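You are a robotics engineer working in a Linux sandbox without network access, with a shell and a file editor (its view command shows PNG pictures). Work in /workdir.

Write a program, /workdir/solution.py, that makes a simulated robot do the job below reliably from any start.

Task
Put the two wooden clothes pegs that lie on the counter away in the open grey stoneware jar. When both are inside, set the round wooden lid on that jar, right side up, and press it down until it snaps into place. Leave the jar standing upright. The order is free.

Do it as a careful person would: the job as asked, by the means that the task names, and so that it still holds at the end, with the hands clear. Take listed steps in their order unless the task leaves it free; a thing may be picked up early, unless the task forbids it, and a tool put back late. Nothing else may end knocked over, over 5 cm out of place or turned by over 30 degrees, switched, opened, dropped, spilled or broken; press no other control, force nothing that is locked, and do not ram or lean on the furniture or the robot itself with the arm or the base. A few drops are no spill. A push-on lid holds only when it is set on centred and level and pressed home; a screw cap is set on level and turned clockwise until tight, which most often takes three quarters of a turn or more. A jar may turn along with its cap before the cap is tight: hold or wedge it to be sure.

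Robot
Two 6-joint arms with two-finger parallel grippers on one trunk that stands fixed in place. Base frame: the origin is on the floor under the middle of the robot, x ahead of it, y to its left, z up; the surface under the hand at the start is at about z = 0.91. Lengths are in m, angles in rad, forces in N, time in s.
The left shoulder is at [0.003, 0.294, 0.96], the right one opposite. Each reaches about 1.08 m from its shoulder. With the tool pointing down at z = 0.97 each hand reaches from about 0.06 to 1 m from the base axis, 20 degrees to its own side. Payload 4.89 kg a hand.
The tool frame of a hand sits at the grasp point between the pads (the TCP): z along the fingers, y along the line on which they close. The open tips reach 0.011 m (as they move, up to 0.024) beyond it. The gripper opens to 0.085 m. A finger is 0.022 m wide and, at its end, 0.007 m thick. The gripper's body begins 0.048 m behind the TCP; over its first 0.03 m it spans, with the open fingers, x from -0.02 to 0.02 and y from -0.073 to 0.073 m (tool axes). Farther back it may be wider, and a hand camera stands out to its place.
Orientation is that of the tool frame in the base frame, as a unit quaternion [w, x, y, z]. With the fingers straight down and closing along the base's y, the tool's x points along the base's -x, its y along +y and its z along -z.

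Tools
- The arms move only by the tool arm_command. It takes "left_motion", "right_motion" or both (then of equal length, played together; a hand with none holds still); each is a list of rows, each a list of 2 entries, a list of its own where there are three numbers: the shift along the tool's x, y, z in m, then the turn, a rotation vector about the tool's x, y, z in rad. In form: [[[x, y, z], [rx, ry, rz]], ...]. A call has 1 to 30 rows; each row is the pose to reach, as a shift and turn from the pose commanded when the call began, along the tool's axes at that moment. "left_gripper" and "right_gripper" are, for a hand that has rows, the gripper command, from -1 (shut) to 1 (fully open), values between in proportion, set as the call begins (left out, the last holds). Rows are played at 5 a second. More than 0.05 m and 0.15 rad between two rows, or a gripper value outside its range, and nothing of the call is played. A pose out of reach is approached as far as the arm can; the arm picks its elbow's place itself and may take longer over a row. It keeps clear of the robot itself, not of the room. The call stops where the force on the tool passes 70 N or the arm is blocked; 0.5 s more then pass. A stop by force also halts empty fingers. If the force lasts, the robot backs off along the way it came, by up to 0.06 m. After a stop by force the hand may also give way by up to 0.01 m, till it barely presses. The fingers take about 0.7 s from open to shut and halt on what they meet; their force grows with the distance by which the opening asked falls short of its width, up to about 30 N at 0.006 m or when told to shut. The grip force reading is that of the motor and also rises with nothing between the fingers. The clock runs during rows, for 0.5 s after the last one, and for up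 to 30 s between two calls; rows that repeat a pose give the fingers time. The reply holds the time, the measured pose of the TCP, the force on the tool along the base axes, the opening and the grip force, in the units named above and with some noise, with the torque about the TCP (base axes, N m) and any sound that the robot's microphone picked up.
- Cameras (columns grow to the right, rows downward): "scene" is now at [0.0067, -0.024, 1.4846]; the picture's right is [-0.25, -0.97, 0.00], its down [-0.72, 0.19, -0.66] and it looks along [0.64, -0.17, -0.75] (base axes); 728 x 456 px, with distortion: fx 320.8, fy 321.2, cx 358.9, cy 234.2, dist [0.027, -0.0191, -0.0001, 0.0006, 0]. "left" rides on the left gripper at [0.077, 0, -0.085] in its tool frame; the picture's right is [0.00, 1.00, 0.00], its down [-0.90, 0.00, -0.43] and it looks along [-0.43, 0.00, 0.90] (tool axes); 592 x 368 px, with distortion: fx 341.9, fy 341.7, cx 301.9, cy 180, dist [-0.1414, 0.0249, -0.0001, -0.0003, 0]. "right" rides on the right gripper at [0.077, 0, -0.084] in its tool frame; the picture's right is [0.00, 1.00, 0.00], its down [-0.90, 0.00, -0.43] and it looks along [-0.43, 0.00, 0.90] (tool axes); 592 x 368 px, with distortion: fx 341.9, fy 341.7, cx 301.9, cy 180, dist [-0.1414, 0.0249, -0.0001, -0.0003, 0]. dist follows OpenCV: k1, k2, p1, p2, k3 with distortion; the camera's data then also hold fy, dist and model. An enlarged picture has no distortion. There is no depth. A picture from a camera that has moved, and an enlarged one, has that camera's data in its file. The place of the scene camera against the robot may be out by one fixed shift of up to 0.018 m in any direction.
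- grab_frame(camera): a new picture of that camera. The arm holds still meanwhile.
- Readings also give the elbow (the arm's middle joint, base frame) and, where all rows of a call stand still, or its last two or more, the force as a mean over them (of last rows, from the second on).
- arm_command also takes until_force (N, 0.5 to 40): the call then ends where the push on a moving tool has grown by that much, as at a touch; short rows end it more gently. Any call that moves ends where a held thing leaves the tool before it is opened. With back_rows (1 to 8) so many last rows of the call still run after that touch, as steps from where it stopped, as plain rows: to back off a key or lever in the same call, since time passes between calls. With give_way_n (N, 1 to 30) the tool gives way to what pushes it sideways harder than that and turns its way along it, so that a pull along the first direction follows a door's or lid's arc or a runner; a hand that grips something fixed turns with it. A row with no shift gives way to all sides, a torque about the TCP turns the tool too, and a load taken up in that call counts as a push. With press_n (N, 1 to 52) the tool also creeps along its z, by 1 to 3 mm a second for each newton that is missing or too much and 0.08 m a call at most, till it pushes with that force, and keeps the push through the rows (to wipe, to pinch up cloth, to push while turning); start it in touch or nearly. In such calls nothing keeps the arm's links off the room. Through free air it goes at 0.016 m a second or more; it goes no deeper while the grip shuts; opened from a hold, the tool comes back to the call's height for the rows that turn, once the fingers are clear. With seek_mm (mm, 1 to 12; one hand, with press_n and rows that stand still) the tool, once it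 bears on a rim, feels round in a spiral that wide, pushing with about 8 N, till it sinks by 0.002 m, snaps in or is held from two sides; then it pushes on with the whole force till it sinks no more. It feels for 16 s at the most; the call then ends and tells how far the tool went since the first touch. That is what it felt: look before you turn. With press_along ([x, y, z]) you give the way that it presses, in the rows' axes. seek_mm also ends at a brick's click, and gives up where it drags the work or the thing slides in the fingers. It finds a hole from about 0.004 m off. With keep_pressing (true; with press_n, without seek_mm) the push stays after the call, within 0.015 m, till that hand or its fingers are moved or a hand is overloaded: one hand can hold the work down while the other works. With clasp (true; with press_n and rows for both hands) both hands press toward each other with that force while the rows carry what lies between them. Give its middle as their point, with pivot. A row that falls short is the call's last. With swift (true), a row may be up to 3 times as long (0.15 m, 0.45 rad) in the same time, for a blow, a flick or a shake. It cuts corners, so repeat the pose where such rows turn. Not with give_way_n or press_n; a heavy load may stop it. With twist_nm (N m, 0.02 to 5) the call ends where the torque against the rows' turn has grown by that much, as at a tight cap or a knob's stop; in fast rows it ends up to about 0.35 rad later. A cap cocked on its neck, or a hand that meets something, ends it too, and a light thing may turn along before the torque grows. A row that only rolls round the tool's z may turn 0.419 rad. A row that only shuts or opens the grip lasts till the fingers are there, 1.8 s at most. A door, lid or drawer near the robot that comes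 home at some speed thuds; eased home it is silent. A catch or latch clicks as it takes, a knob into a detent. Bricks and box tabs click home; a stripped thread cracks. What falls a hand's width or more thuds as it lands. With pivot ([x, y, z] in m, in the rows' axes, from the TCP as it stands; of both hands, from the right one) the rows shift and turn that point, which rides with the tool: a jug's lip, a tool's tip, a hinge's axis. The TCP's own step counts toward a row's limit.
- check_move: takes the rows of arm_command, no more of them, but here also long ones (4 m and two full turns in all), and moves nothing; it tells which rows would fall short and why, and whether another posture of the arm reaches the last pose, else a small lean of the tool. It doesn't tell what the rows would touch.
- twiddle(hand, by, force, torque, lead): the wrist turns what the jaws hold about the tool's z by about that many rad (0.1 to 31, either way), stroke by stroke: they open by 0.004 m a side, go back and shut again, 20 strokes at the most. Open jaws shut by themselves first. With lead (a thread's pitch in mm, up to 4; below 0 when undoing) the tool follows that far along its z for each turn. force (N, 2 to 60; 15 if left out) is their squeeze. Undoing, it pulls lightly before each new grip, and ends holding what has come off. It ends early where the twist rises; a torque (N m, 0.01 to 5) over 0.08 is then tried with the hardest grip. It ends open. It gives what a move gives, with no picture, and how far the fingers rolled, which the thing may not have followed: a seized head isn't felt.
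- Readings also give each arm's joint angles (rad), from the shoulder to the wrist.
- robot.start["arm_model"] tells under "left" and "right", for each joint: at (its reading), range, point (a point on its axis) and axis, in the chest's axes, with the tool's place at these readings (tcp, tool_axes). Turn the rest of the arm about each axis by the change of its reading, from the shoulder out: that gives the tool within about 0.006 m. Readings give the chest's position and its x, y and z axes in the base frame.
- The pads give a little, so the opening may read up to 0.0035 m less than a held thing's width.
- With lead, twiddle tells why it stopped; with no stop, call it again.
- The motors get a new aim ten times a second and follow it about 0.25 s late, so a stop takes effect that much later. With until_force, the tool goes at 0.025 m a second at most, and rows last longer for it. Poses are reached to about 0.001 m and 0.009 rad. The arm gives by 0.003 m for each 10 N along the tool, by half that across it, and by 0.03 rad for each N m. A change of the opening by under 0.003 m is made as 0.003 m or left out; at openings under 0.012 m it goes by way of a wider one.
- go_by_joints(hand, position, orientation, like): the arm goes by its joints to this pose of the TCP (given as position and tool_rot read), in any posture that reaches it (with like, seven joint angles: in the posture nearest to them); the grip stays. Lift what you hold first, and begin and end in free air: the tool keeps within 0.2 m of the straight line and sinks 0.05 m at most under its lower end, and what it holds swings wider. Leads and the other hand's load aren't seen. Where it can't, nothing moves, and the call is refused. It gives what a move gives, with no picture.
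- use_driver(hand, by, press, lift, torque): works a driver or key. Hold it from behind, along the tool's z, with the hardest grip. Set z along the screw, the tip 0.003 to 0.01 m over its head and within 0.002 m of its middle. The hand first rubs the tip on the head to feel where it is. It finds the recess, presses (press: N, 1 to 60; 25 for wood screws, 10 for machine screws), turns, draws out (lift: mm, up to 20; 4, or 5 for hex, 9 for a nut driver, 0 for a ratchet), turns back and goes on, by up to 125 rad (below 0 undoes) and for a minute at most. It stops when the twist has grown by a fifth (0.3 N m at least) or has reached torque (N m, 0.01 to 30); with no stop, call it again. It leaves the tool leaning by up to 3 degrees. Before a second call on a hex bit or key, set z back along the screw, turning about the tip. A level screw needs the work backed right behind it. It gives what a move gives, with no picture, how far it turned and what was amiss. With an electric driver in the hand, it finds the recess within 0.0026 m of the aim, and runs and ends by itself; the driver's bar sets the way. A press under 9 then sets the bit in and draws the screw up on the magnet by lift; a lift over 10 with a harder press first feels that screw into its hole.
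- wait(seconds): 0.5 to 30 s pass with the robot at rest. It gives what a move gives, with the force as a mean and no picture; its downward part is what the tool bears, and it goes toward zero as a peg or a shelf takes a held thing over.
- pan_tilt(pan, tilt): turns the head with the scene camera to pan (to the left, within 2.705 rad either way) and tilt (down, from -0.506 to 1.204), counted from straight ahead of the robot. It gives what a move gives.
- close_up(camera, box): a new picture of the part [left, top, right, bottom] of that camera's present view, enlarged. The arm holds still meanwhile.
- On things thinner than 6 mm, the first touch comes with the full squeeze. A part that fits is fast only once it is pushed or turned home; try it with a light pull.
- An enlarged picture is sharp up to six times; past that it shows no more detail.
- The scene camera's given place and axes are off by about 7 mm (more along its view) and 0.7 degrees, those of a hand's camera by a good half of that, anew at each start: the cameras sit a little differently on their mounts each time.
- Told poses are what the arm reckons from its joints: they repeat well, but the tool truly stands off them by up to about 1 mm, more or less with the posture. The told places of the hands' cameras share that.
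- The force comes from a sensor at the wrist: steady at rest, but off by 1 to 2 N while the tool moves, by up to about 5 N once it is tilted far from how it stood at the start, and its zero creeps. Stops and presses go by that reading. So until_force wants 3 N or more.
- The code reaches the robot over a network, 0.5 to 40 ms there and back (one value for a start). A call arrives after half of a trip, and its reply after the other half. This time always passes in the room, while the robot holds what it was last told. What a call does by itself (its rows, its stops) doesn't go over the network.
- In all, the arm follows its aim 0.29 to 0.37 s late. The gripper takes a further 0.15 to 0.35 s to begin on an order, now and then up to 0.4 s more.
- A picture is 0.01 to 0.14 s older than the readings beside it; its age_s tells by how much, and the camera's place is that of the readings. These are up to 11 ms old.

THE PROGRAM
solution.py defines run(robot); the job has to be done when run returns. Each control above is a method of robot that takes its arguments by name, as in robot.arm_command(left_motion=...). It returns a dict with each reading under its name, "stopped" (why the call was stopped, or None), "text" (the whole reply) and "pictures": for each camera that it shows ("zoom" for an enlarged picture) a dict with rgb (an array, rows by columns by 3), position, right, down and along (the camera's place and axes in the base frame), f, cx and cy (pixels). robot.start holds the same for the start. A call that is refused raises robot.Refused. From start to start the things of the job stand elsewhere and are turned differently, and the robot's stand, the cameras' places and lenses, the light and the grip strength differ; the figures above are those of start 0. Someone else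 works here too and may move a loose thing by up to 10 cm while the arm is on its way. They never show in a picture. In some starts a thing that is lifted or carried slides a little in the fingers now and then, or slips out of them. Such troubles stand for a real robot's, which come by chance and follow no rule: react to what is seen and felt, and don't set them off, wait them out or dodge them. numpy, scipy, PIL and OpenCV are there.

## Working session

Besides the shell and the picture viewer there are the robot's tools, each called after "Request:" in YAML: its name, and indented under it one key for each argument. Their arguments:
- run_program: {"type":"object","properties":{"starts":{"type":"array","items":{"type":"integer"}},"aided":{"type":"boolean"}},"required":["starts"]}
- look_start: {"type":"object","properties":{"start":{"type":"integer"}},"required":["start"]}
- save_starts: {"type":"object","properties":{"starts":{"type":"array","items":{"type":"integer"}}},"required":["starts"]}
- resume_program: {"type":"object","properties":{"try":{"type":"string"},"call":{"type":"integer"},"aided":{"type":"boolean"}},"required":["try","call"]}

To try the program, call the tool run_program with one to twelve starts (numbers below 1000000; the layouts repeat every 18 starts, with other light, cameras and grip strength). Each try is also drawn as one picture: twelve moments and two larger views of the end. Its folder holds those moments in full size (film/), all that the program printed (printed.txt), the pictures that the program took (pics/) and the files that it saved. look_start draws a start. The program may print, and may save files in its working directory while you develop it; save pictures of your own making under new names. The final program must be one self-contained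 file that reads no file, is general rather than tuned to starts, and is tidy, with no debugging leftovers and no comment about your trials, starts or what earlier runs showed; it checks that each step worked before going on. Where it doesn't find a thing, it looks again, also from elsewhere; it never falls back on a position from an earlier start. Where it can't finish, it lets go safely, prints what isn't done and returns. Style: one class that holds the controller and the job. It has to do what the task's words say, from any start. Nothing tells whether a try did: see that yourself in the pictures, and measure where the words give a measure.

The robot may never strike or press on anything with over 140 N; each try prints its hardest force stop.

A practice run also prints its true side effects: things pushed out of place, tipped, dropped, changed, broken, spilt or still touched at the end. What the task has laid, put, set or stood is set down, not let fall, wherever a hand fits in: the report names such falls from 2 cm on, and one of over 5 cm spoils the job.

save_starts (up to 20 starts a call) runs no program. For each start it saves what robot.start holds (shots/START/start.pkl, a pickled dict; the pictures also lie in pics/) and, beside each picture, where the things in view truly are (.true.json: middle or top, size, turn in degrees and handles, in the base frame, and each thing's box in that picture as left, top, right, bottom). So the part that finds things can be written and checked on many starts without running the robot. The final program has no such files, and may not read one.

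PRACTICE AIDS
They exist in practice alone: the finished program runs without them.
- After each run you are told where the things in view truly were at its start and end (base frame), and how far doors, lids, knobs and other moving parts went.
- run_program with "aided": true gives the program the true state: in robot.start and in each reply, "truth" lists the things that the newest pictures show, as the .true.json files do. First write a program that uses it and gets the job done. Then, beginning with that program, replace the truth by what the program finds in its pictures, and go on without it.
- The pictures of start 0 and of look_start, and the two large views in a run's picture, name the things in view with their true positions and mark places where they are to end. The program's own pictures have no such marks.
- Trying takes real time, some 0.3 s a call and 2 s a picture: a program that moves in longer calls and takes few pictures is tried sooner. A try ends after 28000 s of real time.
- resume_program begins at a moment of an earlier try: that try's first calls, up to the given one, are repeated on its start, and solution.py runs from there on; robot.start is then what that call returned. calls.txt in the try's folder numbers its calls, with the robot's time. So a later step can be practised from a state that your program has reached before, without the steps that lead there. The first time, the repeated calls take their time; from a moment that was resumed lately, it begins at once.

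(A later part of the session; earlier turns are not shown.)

Request:
run_program:
  starts: [2002,2003,2004,2005,2006,2007,2008,2009,2010,2011,2012,2013]
  aided: true

```text
start 2002: the program ran to its end; ended at 264 s after 199 calls; force stops 0; side effects: none; picture: runs/028_start2002/film.png
truly, at the start (base frame, m): clothes peg middle [0.456, -0.43, 0.915], turned -102.0 degrees; clothes peg middle [0.308, -0.231, 0.915], turned -74.0 degrees; stoneware jar middle [0.621, -0.069, 0.971], turned 151.0 degrees; lid middle [0.51, 0.15, 0.924], turned -90.0 degrees; clothes peg leg middle [0.463, -0.436, 0.915], turned to -0.0 degrees (shut 0.0, open 16.0); clothes peg leg middle [0.317, -0.233, 0.915], turned to -0.0 degrees (shut 0.0, open 16.0); radish seed dish middle [0.73, -0.34, 0.933], turned -90.0 degrees
truly, at the end (base frame, m): stoneware jar middle [0.622, -0.073, 0.971], turned 151.0 degrees; lid middle [0.622, -0.073, 1.036], turned -90.0 degrees
truly, parts that move: clothes peg leg turns from 0 (shut) to 16 (open) degrees: -0 at the start, -0 to -0 on the way, -0 at the end; clothes peg leg turns from 0 (shut) to 16 (open) degrees: -0 at the start, -0 to -0 on the way, -0 at the end; clothes peg leg turns from 0 (shut) to 16 (open) degrees: -0 at the start, -0 to -0 on the way, -0 at the end; seed cupboard drawer slides from 0 (shut) to 475 (open) mm: 0 at the start, 0 to 0 on the way, 0 at the end; clothes peg leg turns from 0 (shut) to 16 (open) degrees: -0 at the start, -0 to -0 on the way, -0 at the end; kitchen scale tare button slides from 0 (shut) to 2 (open) mm: -0 at the start, -0 to -0 on the way, -0 at the end; clothes peg leg turns from 0 (shut) to 16 (open) degrees: -0 at the start, -0 to -0 on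 the way, -0 at the end; clothes peg leg turns from 0 (shut) to 16 (open) degrees: -0 at the start, -0 to -0 on the way, -0 at the end
Done: both pegs are in the jar and its lid has snapped into place.

start 2003: the program ran to its end; ended at 280 s after 220 calls; force stops 0; side effects: none; picture: runs/028_start2003/film.png
truly, at the start (base frame, m): clothes peg middle [0.482, -0.072, 0.915], turned 76.0 degrees; clothes peg middle [0.355, -0.074, 0.915], turned 117.0 degrees; stoneware jar middle [0.588, 0.049, 0.971], turned 90.0 degrees; lid middle [0.46, 0.2, 0.924], turned -90.0 degrees; clothes peg leg middle [0.475, -0.066, 0.915], turned to -0.0 degrees (shut 0.0, open 16.0); clothes peg leg middle [0.347, -0.074, 0.915], turned to -0.0 degrees (shut 0.0, open 16.0); rag middle [0.668, 0.282, 0.915], its own corners [[0.525, 0.359, 0.911], [0.624, 0.145, 0.911], [0.775, 0.189, 0.924], [0.586, 0.331, 0.914]], 61% lying open; radish seed dish middle [0.68, -0.29, 0.933], turned -90.0 degrees; mesh lid middle [0.7, -0.05, 0.919], turned -90.0 degrees; radish seed pouch middle [0.77, 0.164, 0.973]
truly, at the end (base frame, m): stoneware jar middle [0.589, 0.046, 0.971], turned 88.0 degrees; lid middle [0.589, 0.046, 1.036], turned -90.0 degrees; kitchen scale tare button middle [0.568, -0.521, 0.929], slid to -0.0 (shut 0.0, open 0.002); radish seed dish middle [0.68, -0.29, 0.933], turned -90.0 degrees; kitchen scale middle [0.65, -0.46, 0.919], turned -86.0 degrees; rag middle [0.668, 0.282, 0.915], its own corners [[0.525, 0.359, 0.911], [0.624, 0.145, 0.911], [0.775, 0.189, 0.924], [0.586, 0.331, 0.914]], 61% lying open
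truly, parts that move: clothes peg leg turns from 0 (shut) to 16 (open) degrees: -0 at the start, -0 to -0 on the way, 0 at the end; clothes peg leg turns from 0 (shut) to 16 (open) degrees: -0 at the start, -0 to -0 on the way, -0 at the end; kitchen scale tare button slides from 0 (shut) to 2 (open) mm: -0 at the start, -0 to -0 on the way, -0 at the end; clothes peg leg turns from 0 (shut) to 16 (open) degrees: -0 at the start, -0 to -0 on the way, -0 at the end; seed cupboard drawer slides from 0 (shut) to 475 (open) mm: 0 at the start, 0 to 0 on the way, 0 at the end; clothes peg leg turns from 0 (shut) to 16 (open) degrees: -0 at the start, -0 to -0 on the way, -0 at the end; clothes peg leg turns from 0 (shut) to 16 (open) degrees: -0 at the start, -0 to -0 on the way, -0 at the end; clothes peg leg turns from 0 (shut) to 16 (open) degrees: -0 at the start, -0 to -0 on the way, -0 at the end
Done: both pegs are in the jar and its lid has snapped into place.

start 2004: the program ran to its end; ended at 394 s after 304 calls; force stops 0; side effects: stoneware jar was pushed out of place; picture: runs/028_start2004/film.png
truly, at the start (base frame, m): clothes peg middle [0.36, -0.109, 0.915], turned -60.0 degrees; clothes peg middle [0.257, -0.216, 0.915], turned -114.0 degrees; stoneware jar middle [0.558, -0.018, 0.971], turned 31.0 degrees; clothes peg leg middle [0.369, -0.109, 0.915], turned to -0.0 degrees (shut 0.0, open 16.0); clothes peg leg middle [0.262, -0.223, 0.915], turned to -0.0 degrees (shut 0.0, open 16.0); lid middle [0.46, 0.15, 0.924], turned -90.0 degrees
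truly, at the end (base frame, m): stoneware jar middle [0.625, -0.007, 0.971], turned 63.0 degrees; radish seed dish middle [0.68, -0.34, 0.933], turned -90.0 degrees; kitchen scale tare button middle [0.568, -0.571, 0.929], slid to -0.0 (shut 0.0, open 0.002); lid middle [0.625, -0.007, 1.036], turned -92.0 degrees
truly, parts that move: clothes peg leg turns from 0 (shut) to 16 (open) degrees: -0 at the start, -0 to -0 on the way, -0 at the end; clothes peg leg turns from 0 (shut) to 16 (open) degrees: -0 at the start, -0 to -0 on the way, -0 at the end; clothes peg leg turns from 0 (shut) to 16 (open) degrees: -0 at the start, -0 to -0 on the way, -0 at the end; seed cupboard drawer slides from 0 (shut) to 475 (open) mm: 0 at the start, 0 to 0 on the way, 0 at the end; clothes peg leg turns from 0 (shut) to 16 (open) degrees: -0 at the start, -0 to -0 on the way, -0 at the end; clothes peg leg turns from 0 (shut) to 16 (open) degrees: -0 at the start, -0 to -0 on the way, -0 at the end; clothes peg leg turns from 0 (shut) to 16 (open) degrees: -0 at the start, -0 to -0 on the way, -0 at the end; clothes peg leg turns from 0 (shut) to 16 (open) degrees: -0 at the start, -0 to -0 on the way, -0 at the end
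Done: both pegs are in the jar and its lid has snapped into place.

start 2005: the program ran to its end; ended at 235 s after 181 calls; force stops 0; side effects: none; picture: runs/028_start2005/film.png
truly, at the start (base frame, m): clothes peg middle [0.386, -0.013, 0.915], turned -127.0 degrees; clothes peg middle [0.403, -0.293, 0.915], turned -8.0 degrees; stoneware jar middle [0.571, -0.014, 0.971], turned -122.0 degrees; lid middle [0.46, 0.15, 0.924], turned -90.0 degrees; clothes peg leg middle [0.389, -0.021, 0.915], turned to -0.0 degrees (shut 0.0, open 16.0); rag middle [0.668, 0.232, 0.915], its own corners [[0.525, 0.309, 0.911], [0.624, 0.095, 0.911], [0.775, 0.139, 0.924], [0.586, 0.281, 0.914]], 61% lying open; radish seed pouch middle [0.77, 0.114, 0.973]; clothes peg leg middle [0.409, -0.286, 0.915], turned to -0.0 degrees (shut 0.0, open 16.0)
truly, at the end (base frame, m): stoneware jar middle [0.571, -0.019, 0.971], turned -122.0 degrees; lid middle [0.571, -0.019, 1.036], turned -91.0 degrees; radish seed dish middle [0.68, -0.34, 0.933], turned -90.0 degrees; kitchen scale tare button middle [0.568, -0.571, 0.929], slid to -0.0 (shut 0.0, open 0.002)
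truly, parts that move: clothes peg leg turns from 0 (shut) to 16 (open) degrees: -0 at the start, -0 to -0 on the way, -0 at the end; clothes peg leg turns from 0 (shut) to 16 (open) degrees: -0 at the start, -0 to -0 on the way, -0 at the end; clothes peg leg turns from 0 (shut) to 16 (open) degrees: -0 at the start, -0 to -0 on the way, -0 at the end; kitchen scale tare button slides from 0 (shut) to 2 (open) mm: -0 at the start, -0 to -0 on the way, -0 at the end; seed cupboard drawer slides from 0 (shut) to 475 (open) mm: 0 at the start, 0 to 0 on the way, 0 at the end; right crockery cupboard door turns from 0 (shut) to 108 (open) degrees: 0 at the start, 0 to 0 on the way, 0 at the end; clothes peg leg turns from 0 (shut) to 16 (open) degrees: -0 at the start, -0 to -0 on the way, -0 at the end; clothes peg leg turns from 0 (shut) to 16 (open) degrees: -0 at the start, -0 to -0 on the way, -0 at the end
Done: both pegs are in the jar and its lid has snapped into place.

start 2006: the program ran to its end; ended at 291 s after 213 calls; force stops 0; side effects: none; picture: runs/028_start2006/film.png
truly, at the start (base frame, m): clothes peg middle [0.398, 0.08, 0.915], turned -74.0 degrees; clothes peg middle [0.378, -0.031, 0.915], turned -176.0 degrees; stoneware jar middle [0.56, -0.03, 0.971], turned -104.0 degrees; lid middle [0.46, 0.2, 0.924], turned -90.0 degrees; clothes peg leg middle [0.374, -0.039, 0.915], turned to -0.0 degrees (shut 0.0, open 16.0); rag middle [0.668, 0.282, 0.915], its own corners [[0.525, 0.359, 0.911], [0.624, 0.145, 0.911], [0.775, 0.189, 0.924], [0.586, 0.331, 0.914]], 61% lying open; clothes peg leg middle [0.407, 0.078, 0.915], turned to -0.0 degrees (shut 0.0, open 16.0); radish seed pouch middle [0.77, 0.164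, 0.973]
truly, at the end (base frame, m): stoneware jar middle [0.562, -0.035, 0.971], turned -106.0 degrees; lid middle [0.562, -0.035, 1.036], turned -89.0 degrees; kitchen scale tare button middle [0.568, -0.521, 0.929], slid to -0.0 (shut 0.0, open 0.002); radish seed dish middle [0.68, -0.29, 0.933], turned -90.0 degrees; kitchen scale middle [0.65, -0.46, 0.919], turned -86.0 degrees; rag middle [0.668, 0.282, 0.915], its own corners [[0.525, 0.359, 0.911], [0.624, 0.145, 0.911], [0.775, 0.189, 0.924], [0.586, 0.331, 0.914]], 61% lying open
truly, parts that move: clothes peg leg turns from 0 (shut) to 16 (open) degrees: -0 at the start, -0 to -0 on the way, -0 at the end; clothes peg leg turns from 0 (shut) to 16 (open) degrees: -0 at the start, -0 to -0 on the way, -0 at the end; kitchen scale tare button slides from 0 (shut) to 2 (open) mm: -0 at the start, -0 to -0 on the way, -0 at the end; clothes peg leg turns from 0 (shut) to 16 (open) degrees: -0 at the start, -0 to -0 on the way, -0 at the end; seed cupboard drawer slides from 0 (shut) to 475 (open) mm: 0 at the start, 0 to 0 on the way, 0 at the end; right crockery cupboard door turns from 0 (shut) to 108 (open) degrees: 0 at the start, 0 to 0 on the way, 0 at the end; clothes peg leg turns from 0 (shut) to 16 (open) degrees: -0 at the start, -0 to -0 on the way, -0 at the end; clothes peg leg turns from 0 (shut) to 16 (open) degrees: -0 at the start, -0 to -0 on the way, -0 at the end
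Done: both pegs are in the jar and its lid has snapped into place.

start 2007: the program ran to its end; ended at 263 s after 209 calls; force stops 0; side effects: none; picture: runs/028_start2007/film.png
truly, at the start (base frame, m): clothes peg middle [0.316, -0.19, 0.915], turned -38.0 degrees; clothes peg middle [0.335, -0.383, 0.915], turned -155.0 degrees; stoneware jar middle [0.572, -0.028, 0.971], turned 122.0 degrees; lid middle [0.46, 0.2, 0.924], turned -90.0 degrees; clothes peg leg middle [0.324, -0.187, 0.915], turned to -0.0 degrees (shut 0.0, open 16.0)
truly, at the end (base frame, m): stoneware jar middle [0.574, -0.034, 0.971], turned 120.0 degrees; lid middle [0.574, -0.034, 1.036], turned -89.0 degrees; kitchen scale tare button middle [0.568, -0.521, 0.929], slid to -0.0 (shut 0.0, open 0.002); radish seed dish middle [0.68, -0.29, 0.933], turned -90.0 degrees; kitchen scale middle [0.65, -0.46, 0.919], turned -86.0 degrees; rag middle [0.668, 0.282, 0.915], its own corners [[0.525, 0.359, 0.911], [0.624, 0.145, 0.911], [0.775, 0.189, 0.924], [0.586, 0.331, 0.914]], 61% lying open
truly, parts that move: clothes peg leg turns from 0 (shut) to 16 (open) degrees: -0 at the start, -0 to -0 on the way, -0 at the end; clothes peg leg turns from 0 (shut) to 16 (open) degrees: -0 at the start, -0 to -0 on the way, -0 at the end; clothes peg leg turns from 0 (shut) to 16 (open) degrees: -0 at the start, -0 to -0 on the way, -0 at the end; kitchen scale tare button slides from 0 (shut) to 2 (open) mm: -0 at the start, -0 to -0 on the way, -0 at the end; seed cupboard drawer slides from 0 (shut) to 475 (open) mm: 0 at the start, 0 to 0 on the way, 0 at the end; clothes peg leg turns from 0 (shut) to 16 (open) degrees: -0 at the start, -0 to -0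 on the way, -0 at the end; clothes peg leg turns from 0 (shut) to 16 (open) degrees: -0 at the start, -0 to -0 on the way, -0 at the end; clothes peg leg turns from 0 (shut) to 16 (open) degrees: -0 at the start, -0 to -0 on the way, -0 at the end
Done: both pegs are in the jar and its lid has snapped into place.

start 2008: the program ran to its end; ended at 255 s after 201 calls; force stops 0; side effects: none; picture: runs/028_start2008/film.png
truly, at the start (base frame, m): clothes peg middle [0.341, -0.185, 0.915], turned 135.0 degrees; clothes peg middle [0.309, -0.267, 0.915], turned 21.0 degrees; stoneware jar middle [0.558, -0.081, 0.971], turned -52.0 degrees; lid middle [0.46, 0.15, 0.924], turned -90.0 degrees; clothes peg leg middle [0.311, -0.259, 0.915], turned to -0.0 degrees (shut 0.0, open 16.0); clothes peg leg middle [0.332, -0.188, 0.915], turned to -0.0 degrees (shut 0.0, open 16.0); radish seed dish middle [0.68, -0.34, 0.933], turned -90.0 degrees; kitchen scale tare button middle [0.568, -0.571, 0.929], slid to -0.0 (shut 0.0, open 0.002); kitchen scale middle [0.65, -0.51, 0.919], turned -86.0 degrees; rag middle [0.668, 0.232, 0.915], its own corners [[0.525, 0.309, 0.911], [0.624, 0.095, 0.911], [0.775, 0.139, 0.924], [0.586, 0.281, 0.914]], 61% lying open
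truly, at the end (base frame, m): stoneware jar middle [0.56, -0.089, 0.971], turned -54.0 degrees; lid middle [0.56, -0.089, 1.036], turned -92.0 degrees; radish seed dish middle [0.68, -0.34, 0.933], turned -90.0 degrees; kitchen scale tare button middle [0.568, -0.571, 0.929], slid to -0.0 (shut 0.0, open 0.002)
truly, parts that move: clothes peg leg turns from 0 (shut) to 16 (open) degrees: -0 at the start, -0 to -0 on the way, -0 at the end; clothes peg leg turns from 0 (shut) to 16 (open) degrees: -0 at the start, -0 to -0 on the way, -0 at the end; kitchen scale tare button slides from 0 (shut) to 2 (open) mm: -0 at the start, -0 to -0 on the way, -0 at the end; seed cupboard drawer slides from 0 (shut) to 475 (open) mm: 0 at the start, 0 to 0 on the way, 0 at the end; clothes peg leg turns from 0 (shut) to 16 (open) degrees: -0 at the start, -0 to -0 on the way, -0 at the end; clothes peg leg turns from 0 (shut) to 16 (open) degrees: -0 at the start, -0 to -0 on the way, -0 at the end; clothes peg leg turns from 0 (shut) to 16 (open) degrees: -0 at the start, -0 to -0 on the way, -0 at the end; clothes peg leg turns from 0 (shut) to 16 (open) degrees: -0 at the start, -0 to -0 on the way, -0 at the end
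Done: both pegs are in the jar and its lid has snapped into place.

start 2009: the program ran to its end; ended at 248 s after 183 calls; force stops 0; side effects: none; picture: runs/028_start2009/film.png
truly, at the start (base frame, m): clothes peg middle [0.398, -0.094, 0.915], turned 148.0 degrees; clothes peg middle [0.407, -0.304, 0.915], turned -50.0 degrees; stoneware jar middle [0.56, 0.079, 0.971], turned 3.0 degrees; clothes peg leg middle [0.39, -0.098, 0.915], turned to -0.0 degrees (shut 0.0, open 16.0); lid middle [0.46, 0.25, 0.924], turned -90.0 degrees; clothes peg leg middle [0.416, -0.303, 0.915], turned to -0.0 degrees (shut 0.0, open 16.0)
truly, at the end (base frame, m): stoneware jar middle [0.559, 0.075, 0.971], turned 3.0 degrees; lid middle [0.559, 0.075, 1.036], turned -90.0 degrees; kitchen scale tare button middle [0.568, -0.471, 0.929], slid to -0.0 (shut 0.0, open 0.002); kitchen scale middle [0.65, -0.41, 0.919], turned -86.0 degrees; rag middle [0.668, 0.332, 0.915], its own corners [[0.525, 0.409, 0.911], [0.624, 0.195, 0.911], [0.775, 0.239, 0.924], [0.586, 0.381, 0.914]], 61% lying open; radish seed dish middle [0.68, -0.24, 0.933], turned -90.0 degrees
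truly, parts that move: clothes peg leg turns from 0 (shut) to 16 (open) degrees: -0 at the start, -0 to -0 on the way, -0 at the end; clothes peg leg turns from 0 (shut) to 16 (open) degrees: -0 at the start, -0 to -0 on the way, -0 at the end; kitchen scale tare button slides from 0 (shut) to 2 (open) mm: -0 at the start, -0 to -0 on the way, -0 at the end; clothes peg leg turns from 0 (shut) to 16 (open) degrees: -0 at the start, -0 to -0 on the way, -0 at the end; seed cupboard drawer slides from 0 (shut) to 475 (open) mm: 0 at the start, 0 to 0 on the way, 0 at the end; dial turns from 0 (shut) to 355 (open) degrees: 0 at the start, 0 to 0 on the way, 0 at the end; clothes peg leg turns from 0 (shut) to 16 (open) degrees: -0 at the start, -0 to -0 on the way, -0 at the end; clothes peg leg turns from 0 (shut) to 16 (open) degrees: -0 at the start, -0 to -0 on the way, -0 at the end
Done: both pegs are in the jar and its lid has snapped into place.

start 2010: the program ran to its end; ended at 317 s after 258 calls; force stops 0; side effects: none; picture: runs/028_start2010/film.png
truly, at the start (base frame, m): clothes peg middle [0.38, -0.337, 0.915], turned -155.0 degrees; clothes peg middle [0.467, -0.277, 0.915], turned -146.0 degrees; stoneware jar middle [0.554, 0.036, 0.971], turned 167.0 degrees; lid middle [0.46, 0.2, 0.924], turned -90.0 degrees; rag middle [0.668, 0.282, 0.915], its own corners [[0.525, 0.359, 0.911], [0.624, 0.145, 0.911], [0.775, 0.189, 0.924], [0.586, 0.331, 0.914]], 61% lying open; radish seed pouch middle [0.77, 0.164, 0.973]; clothes peg leg middle [0.467, -0.286, 0.915], turned to -0.0 degrees (shut 0.0, open 16.0); clothes peg leg middle [0.38, -0.345, 0.915], turned to -0.0 degrees (shut 0.0, open 16.0); mesh lid middle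 [0.7, -0.05, 0.919], turned -90.0 degrees
truly, at the end (base frame, m): stoneware jar middle [0.554, 0.031, 0.971], turned 167.0 degrees; lid middle [0.554, 0.031, 1.036], turned -91.0 degrees; kitchen scale tare button middle [0.568, -0.521, 0.929], slid to -0.0 (shut 0.0, open 0.002); radish seed dish middle [0.68, -0.29, 0.933], turned -90.0 degrees; kitchen scale middle [0.65, -0.46, 0.919], turned -86.0 degrees; rag middle [0.668, 0.282, 0.915], its own corners [[0.525, 0.359, 0.911], [0.624, 0.145, 0.911], [0.775, 0.189, 0.924], [0.586, 0.331, 0.914]], 61% lying open
truly, parts that move: clothes peg leg turns from 0 (shut) to 16 (open) degrees: -0 at the start, -0 to -0 on the way, -0 at the end; clothes peg leg turns from 0 (shut) to 16 (open) degrees: -0 at the start, -0 to -0 on the way, -0 at the end; kitchen scale tare button slides from 0 (shut) to 2 (open) mm: -0 at the start, -0 to -0 on the way, -0 at the end; clothes peg leg turns from 0 (shut) to 16 (open) degrees: -0 at the start, -0 to -0 on the way, -0 at the end; seed cupboard drawer slides from 0 (shut) to 475 (open) mm: 0 at the start, 0 to 0 on the way, 0 at the end; clothes peg leg turns from 0 (shut) to 16 (open) degrees: -0 at the start, -0 to -0 on the way, -0 at the end; clothes peg leg turns from 0 (shut) to 16 (open) degrees: -0 at the start, -0 to -0 on the way, -0 at the end; clothes peg leg turns from 0 (shut) to 16 (open) degrees: -0 at the start, -0 to -0 on the way, -0 at the end
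Done: both pegs are in the jar and its lid has snapped into place.

start 2011: the program ran to its end; ended at 400 s after 328 calls; force stops 0; side effects: none; picture: runs/028_start2011/film.png
truly, at the start (base frame, m): clothes peg middle [0.379, -0.031, 0.915], turned -169.0 degrees; clothes peg middle [0.441, -0.494, 0.915], turned 116.0 degrees; stoneware jar middle [0.555, -0.012, 0.971], turned -139.0 degrees; lid middle [0.46, 0.15, 0.924], turned -90.0 degrees; clothes peg leg middle [0.376, -0.04, 0.915], turned to -0.0 degrees (shut 0.0, open 16.0); clothes peg leg middle [0.432, -0.494, 0.915], turned to -0.0 degrees (shut 0.0, open 16.0); radish seed dish middle [0.68, -0.34, 0.933], turned -90.0 degrees; kitchen scale tare button middle [0.568, -0.571, 0.929], slid to -0.0 (shut 0.0, open 0.002); kitchen scale middle [0.65, -0.51, 0.919], turned -86.0 degrees
truly, at the end (base frame, m): stoneware jar middle [0.555, -0.017, 0.971], turned -142.0 degrees; lid middle [0.555, -0.017, 1.036], turned -90.0 degrees; radish seed dish middle [0.68, -0.34, 0.933], turned -90.0 degrees; kitchen scale tare button middle [0.568, -0.571, 0.929], slid to -0.0 (shut 0.0, open 0.002)
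truly, parts that move: clothes peg leg turns from 0 (shut) to 16 (open) degrees: -0 at the start, -0 to -0 on the way, -0 at the end; clothes peg leg turns from 0 (shut) to 16 (open) degrees: -0 at the start, -0 to -0 on the way, -0 at the end; kitchen scale tare button slides from 0 (shut) to 2 (open) mm: -0 at the start, -0 to -0 on the way, -0 at the end; clothes peg leg turns from 0 (shut) to 16 (open) degrees: -0 at the start, -0 to -0 on the way, -0 at the end; seed cupboard drawer slides from 0 (shut) to 475 (open) mm: 0 at the start, 0 to 0 on the way, 0 at the end; dial turns from 0 (shut) to 355 (open) degrees: 0 at the start, 0 to 0 on the way, 0 at the end; clothes peg leg turns from 0 (shut) to 16 (open) degrees: -0 at the start, -0 to -0 on the way, -0 at the end; clothes peg leg turns from 0 (shut) to 16 (open) degrees: -0 at the start, -0 to -0 on the way, -0 at the end
Done: both pegs are in the jar and its lid has snapped into place.

start 2012: the program ran to its end; ended at 388 s after 304 calls; force stops 0; side effects: none; picture: runs/028_start2012/film.png
truly, at the start (base frame, m): clothes peg middle [0.417, -0.205, 0.915], turned 102.0 degrees; clothes peg middle [0.27, -0.301, 0.915], turned 162.0 degrees; stoneware jar middle [0.557, 0.002, 0.971], turned 171.0 degrees; lid middle [0.46, 0.2, 0.924], turned -90.0 degrees; clothes peg leg middle [0.408, -0.202, 0.915], turned to -0.0 degrees (shut 0.0, open 16.0); clothes peg leg middle [0.264, -0.307, 0.915], turned to -0.0 degrees (shut 0.0, open 16.0)
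truly, at the end (base frame, m): stoneware jar middle [0.559, -0.003, 0.971], turned 167.0 degrees; kitchen scale tare button middle [0.568, -0.521, 0.929], slid to -0.0 (shut 0.0, open 0.002); lid middle [0.559, -0.003, 1.036], turned -87.0 degrees; radish seed dish middle [0.68, -0.29, 0.933], turned -90.0 degrees; kitchen scale middle [0.65, -0.46, 0.919], turned -86.0 degrees; rag middle [0.668, 0.282, 0.915], its own corners [[0.525, 0.359, 0.911], [0.624, 0.145, 0.911], [0.775, 0.189, 0.924], [0.586, 0.331, 0.914]], 61% lying open
truly, parts that move: clothes peg leg turns from 0 (shut) to 16 (open) degrees: -0 at the start, -0 to -0 on the way, -0 at the end; clothes peg leg turns from 0 (shut) to 16 (open) degrees: -0 at the start, -0 to -0 on the way, -0 at the end; kitchen scale tare button slides from 0 (shut) to 2 (open) mm: -0 at the start, -0 to -0 on the way, -0 at the end; clothes peg leg turns from 0 (shut) to 16 (open) degrees: -0 at the start, -0 to -0 on the way, -0 at the end; seed cupboard drawer slides from 0 (shut) to 475 (open) mm: 0 at the start, 0 to 0 on the way, 0 at the end; clothes peg leg turns from 0 (shut) to 16 (open) degrees: -0 at the start, -0 to -0 on the way, -0 at the end; clothes peg leg turns from 0 (shut) to 16 (open) degrees: -0 at the start, -0 to -0 on the way, -0 at the end; clothes peg leg turns from 0 (shut) to 16 (open) degrees: -0 at the start, -0 to -0 on the way, -0 at the end
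Done: both pegs are in the jar and its lid has snapped into place.

start 2013: the program ran to its end; ended at 307 s after 245 calls; force stops 0; side effects: none; picture: runs/028_start2013/film.png
truly, at the start (base frame, m): clothes peg middle [0.317, -0.048, 0.915], turned -90.0 degrees; clothes peg middle [0.468, -0.431, 0.915], turned -3.0 degrees; stoneware jar middle [0.556, 0.063, 0.971], turned 90.0 degrees; lid middle [0.46, 0.2, 0.924], turned -90.0 degrees; clothes peg leg middle [0.325, -0.053, 0.915], turned to -0.0 degrees (shut 0.0, open 16.0); rag middle [0.668, 0.282, 0.915], its own corners [[0.525, 0.359, 0.911], [0.624, 0.145, 0.911], [0.775, 0.189, 0.924], [0.586, 0.331, 0.914]], 61% lying open; radish seed dish middle [0.68, -0.29, 0.933], turned -90.0 degrees; mesh lid middle [0.7, -0.05, 0.919], turned -90.0 degrees; clothes peg leg middle [0.473, -0.424, 0.915], turned to -0.0 degrees (shut 0.0, open 16.0); radish seed pouch middle [0.77, 0.164, 0.973]
truly, at the end (base frame, m): stoneware jar middle [0.553, 0.056, 0.971], turned 90.0 degrees; lid middle [0.553, 0.056, 1.036], turned -89.0 degrees; kitchen scale tare button middle [0.568, -0.521, 0.929], slid to -0.0 (shut 0.0, open 0.002); radish seed dish middle [0.68, -0.29, 0.933], turned -90.0 degrees; kitchen scale middle [0.65, -0.46, 0.919], turned -86.0 degrees; rag middle [0.668, 0.282, 0.915], its own corners [[0.525, 0.359, 0.911], [0.624, 0.145, 0.911], [0.775, 0.189, 0.924], [0.586, 0.331, 0.914]], 61% lying open
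truly, parts that move: clothes peg leg turns from 0 (shut) to 16 (open) degrees: -0 at the start, -0 to -0 on the way, -0 at the end; clothes peg leg turns from 0 (shut) to 16 (open) degrees: -0 at the start, -0 to -0 on the way, -0 at the end; clothes peg leg turns from 0 (shut) to 16 (open) degrees: -0 at the start, -0 to -0 on the way, -0 at the end; kitchen scale tare button slides from 0 (shut) to 2 (open) mm: -0 at the start, -0 to -0 on the way, -0 at the end; seed cupboard drawer slides from 0 (shut) to 475 (open) mm: 0 at the start, 0 to 0 on the way, 0 at the end; clothes peg leg turns from 0 (shut) to 16 (open) degrees: -0 at the start, -0 to -0 on the way, -0 at the end; clothes peg leg turns from 0 (shut) to 16 (open) degrees: -0 at the start, -0 to -0 on the way, -0 at the end; clothes peg leg turns from 0 (shut) to 16 (open) degrees: -0 at the start, -0 to -0 on the way, -0 at the end
Done: both pegs are in the jar and its lid has snapped into place.
```

```bash
cd /workdir && ls runs | tail -1; python3 dev/odd.py $(ls runs | tail -1 | cut -c1-3)
```

```text
028_start2013
2002 no:take_peg@39 wT1.01 wT2.02 sank 1.9 touch 1.8 pressed 0.4
2003 no:take_peg@36 wT0.93 lay_peg_handy@97 wT2.00 sank 3.2 touch 1.2 pressed 0.6
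2004 wT1.01 lay_peg_handy@84 no:take_peg@102 SLIP@125 no:hang_peg_into_jar@125 wF1.00 SLIP@181 no:carry_peg_low@181 no:bring_peg_to_jar@181 JARMOVED67@181 wT1.86 sank 1.2 touch 0.9 pressed -0.4
2005 wT0.92 wT1.50 sank 3.3 touch 3.1 pressed 1.9
2006 wT0.97 no:take_peg@77 left@116 wT1.38 sank 1.8 touch 1.9 pressed 0.6
2007 lay_peg_handy@48 wT0.95 wT2.02 sank 2.9 touch 1.5 pressed 0.9
2008 no:take_peg@36 lay_peg_handy@37 wT1.05 wT1.75 sank 2.2 touch 2.1 pressed 1.4
2009 wT0.98 wT2.00 sank 2.6 touch 1.3 pressed 0.7
2010 lay_peg_handy@48 wT0.98 no:take_peg@106 lay_peg_handy@107 lay_peg_handy@135 wT2.08 sank 3.5 touch 0.9 pressed 0.4
2011 wT1.06 SLIP@79 thud@79 no:hang_peg_into_jar@79 wF1.05 SLIP@109 no:carry_peg_low@109 lay_peg_handy@110 SLIP@133 no:take_peg@133 lay_peg_handy@134 SLIP@156 no:carry_peg_low@156 no:bring_peg_to_jar@156 SLIP@179 thud@179 no:hang_peg_into_jar@179 wF1.05 SLIP@204 no:take_peg@204 wT1.98 sank 3.4 touch 0.4 pressed -0.3
2012 wT1.02 lay_peg_handy@86 no:take_peg@104 SLIP@127 no:hang_peg_into_jar@127 wF1.03 SLIP@156 no:carry_peg_low@156 lay_peg_handy@157 no:bring_peg_to_jar@180 SLIP@181 wT1.98 sank 0.3 touch 2.2 pressed 0.9
2013 no:take_peg@37 wT1.06 lay_peg_handy@98 wT2.12 sank 0.8 touch 0.9 pressed 0.5
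```

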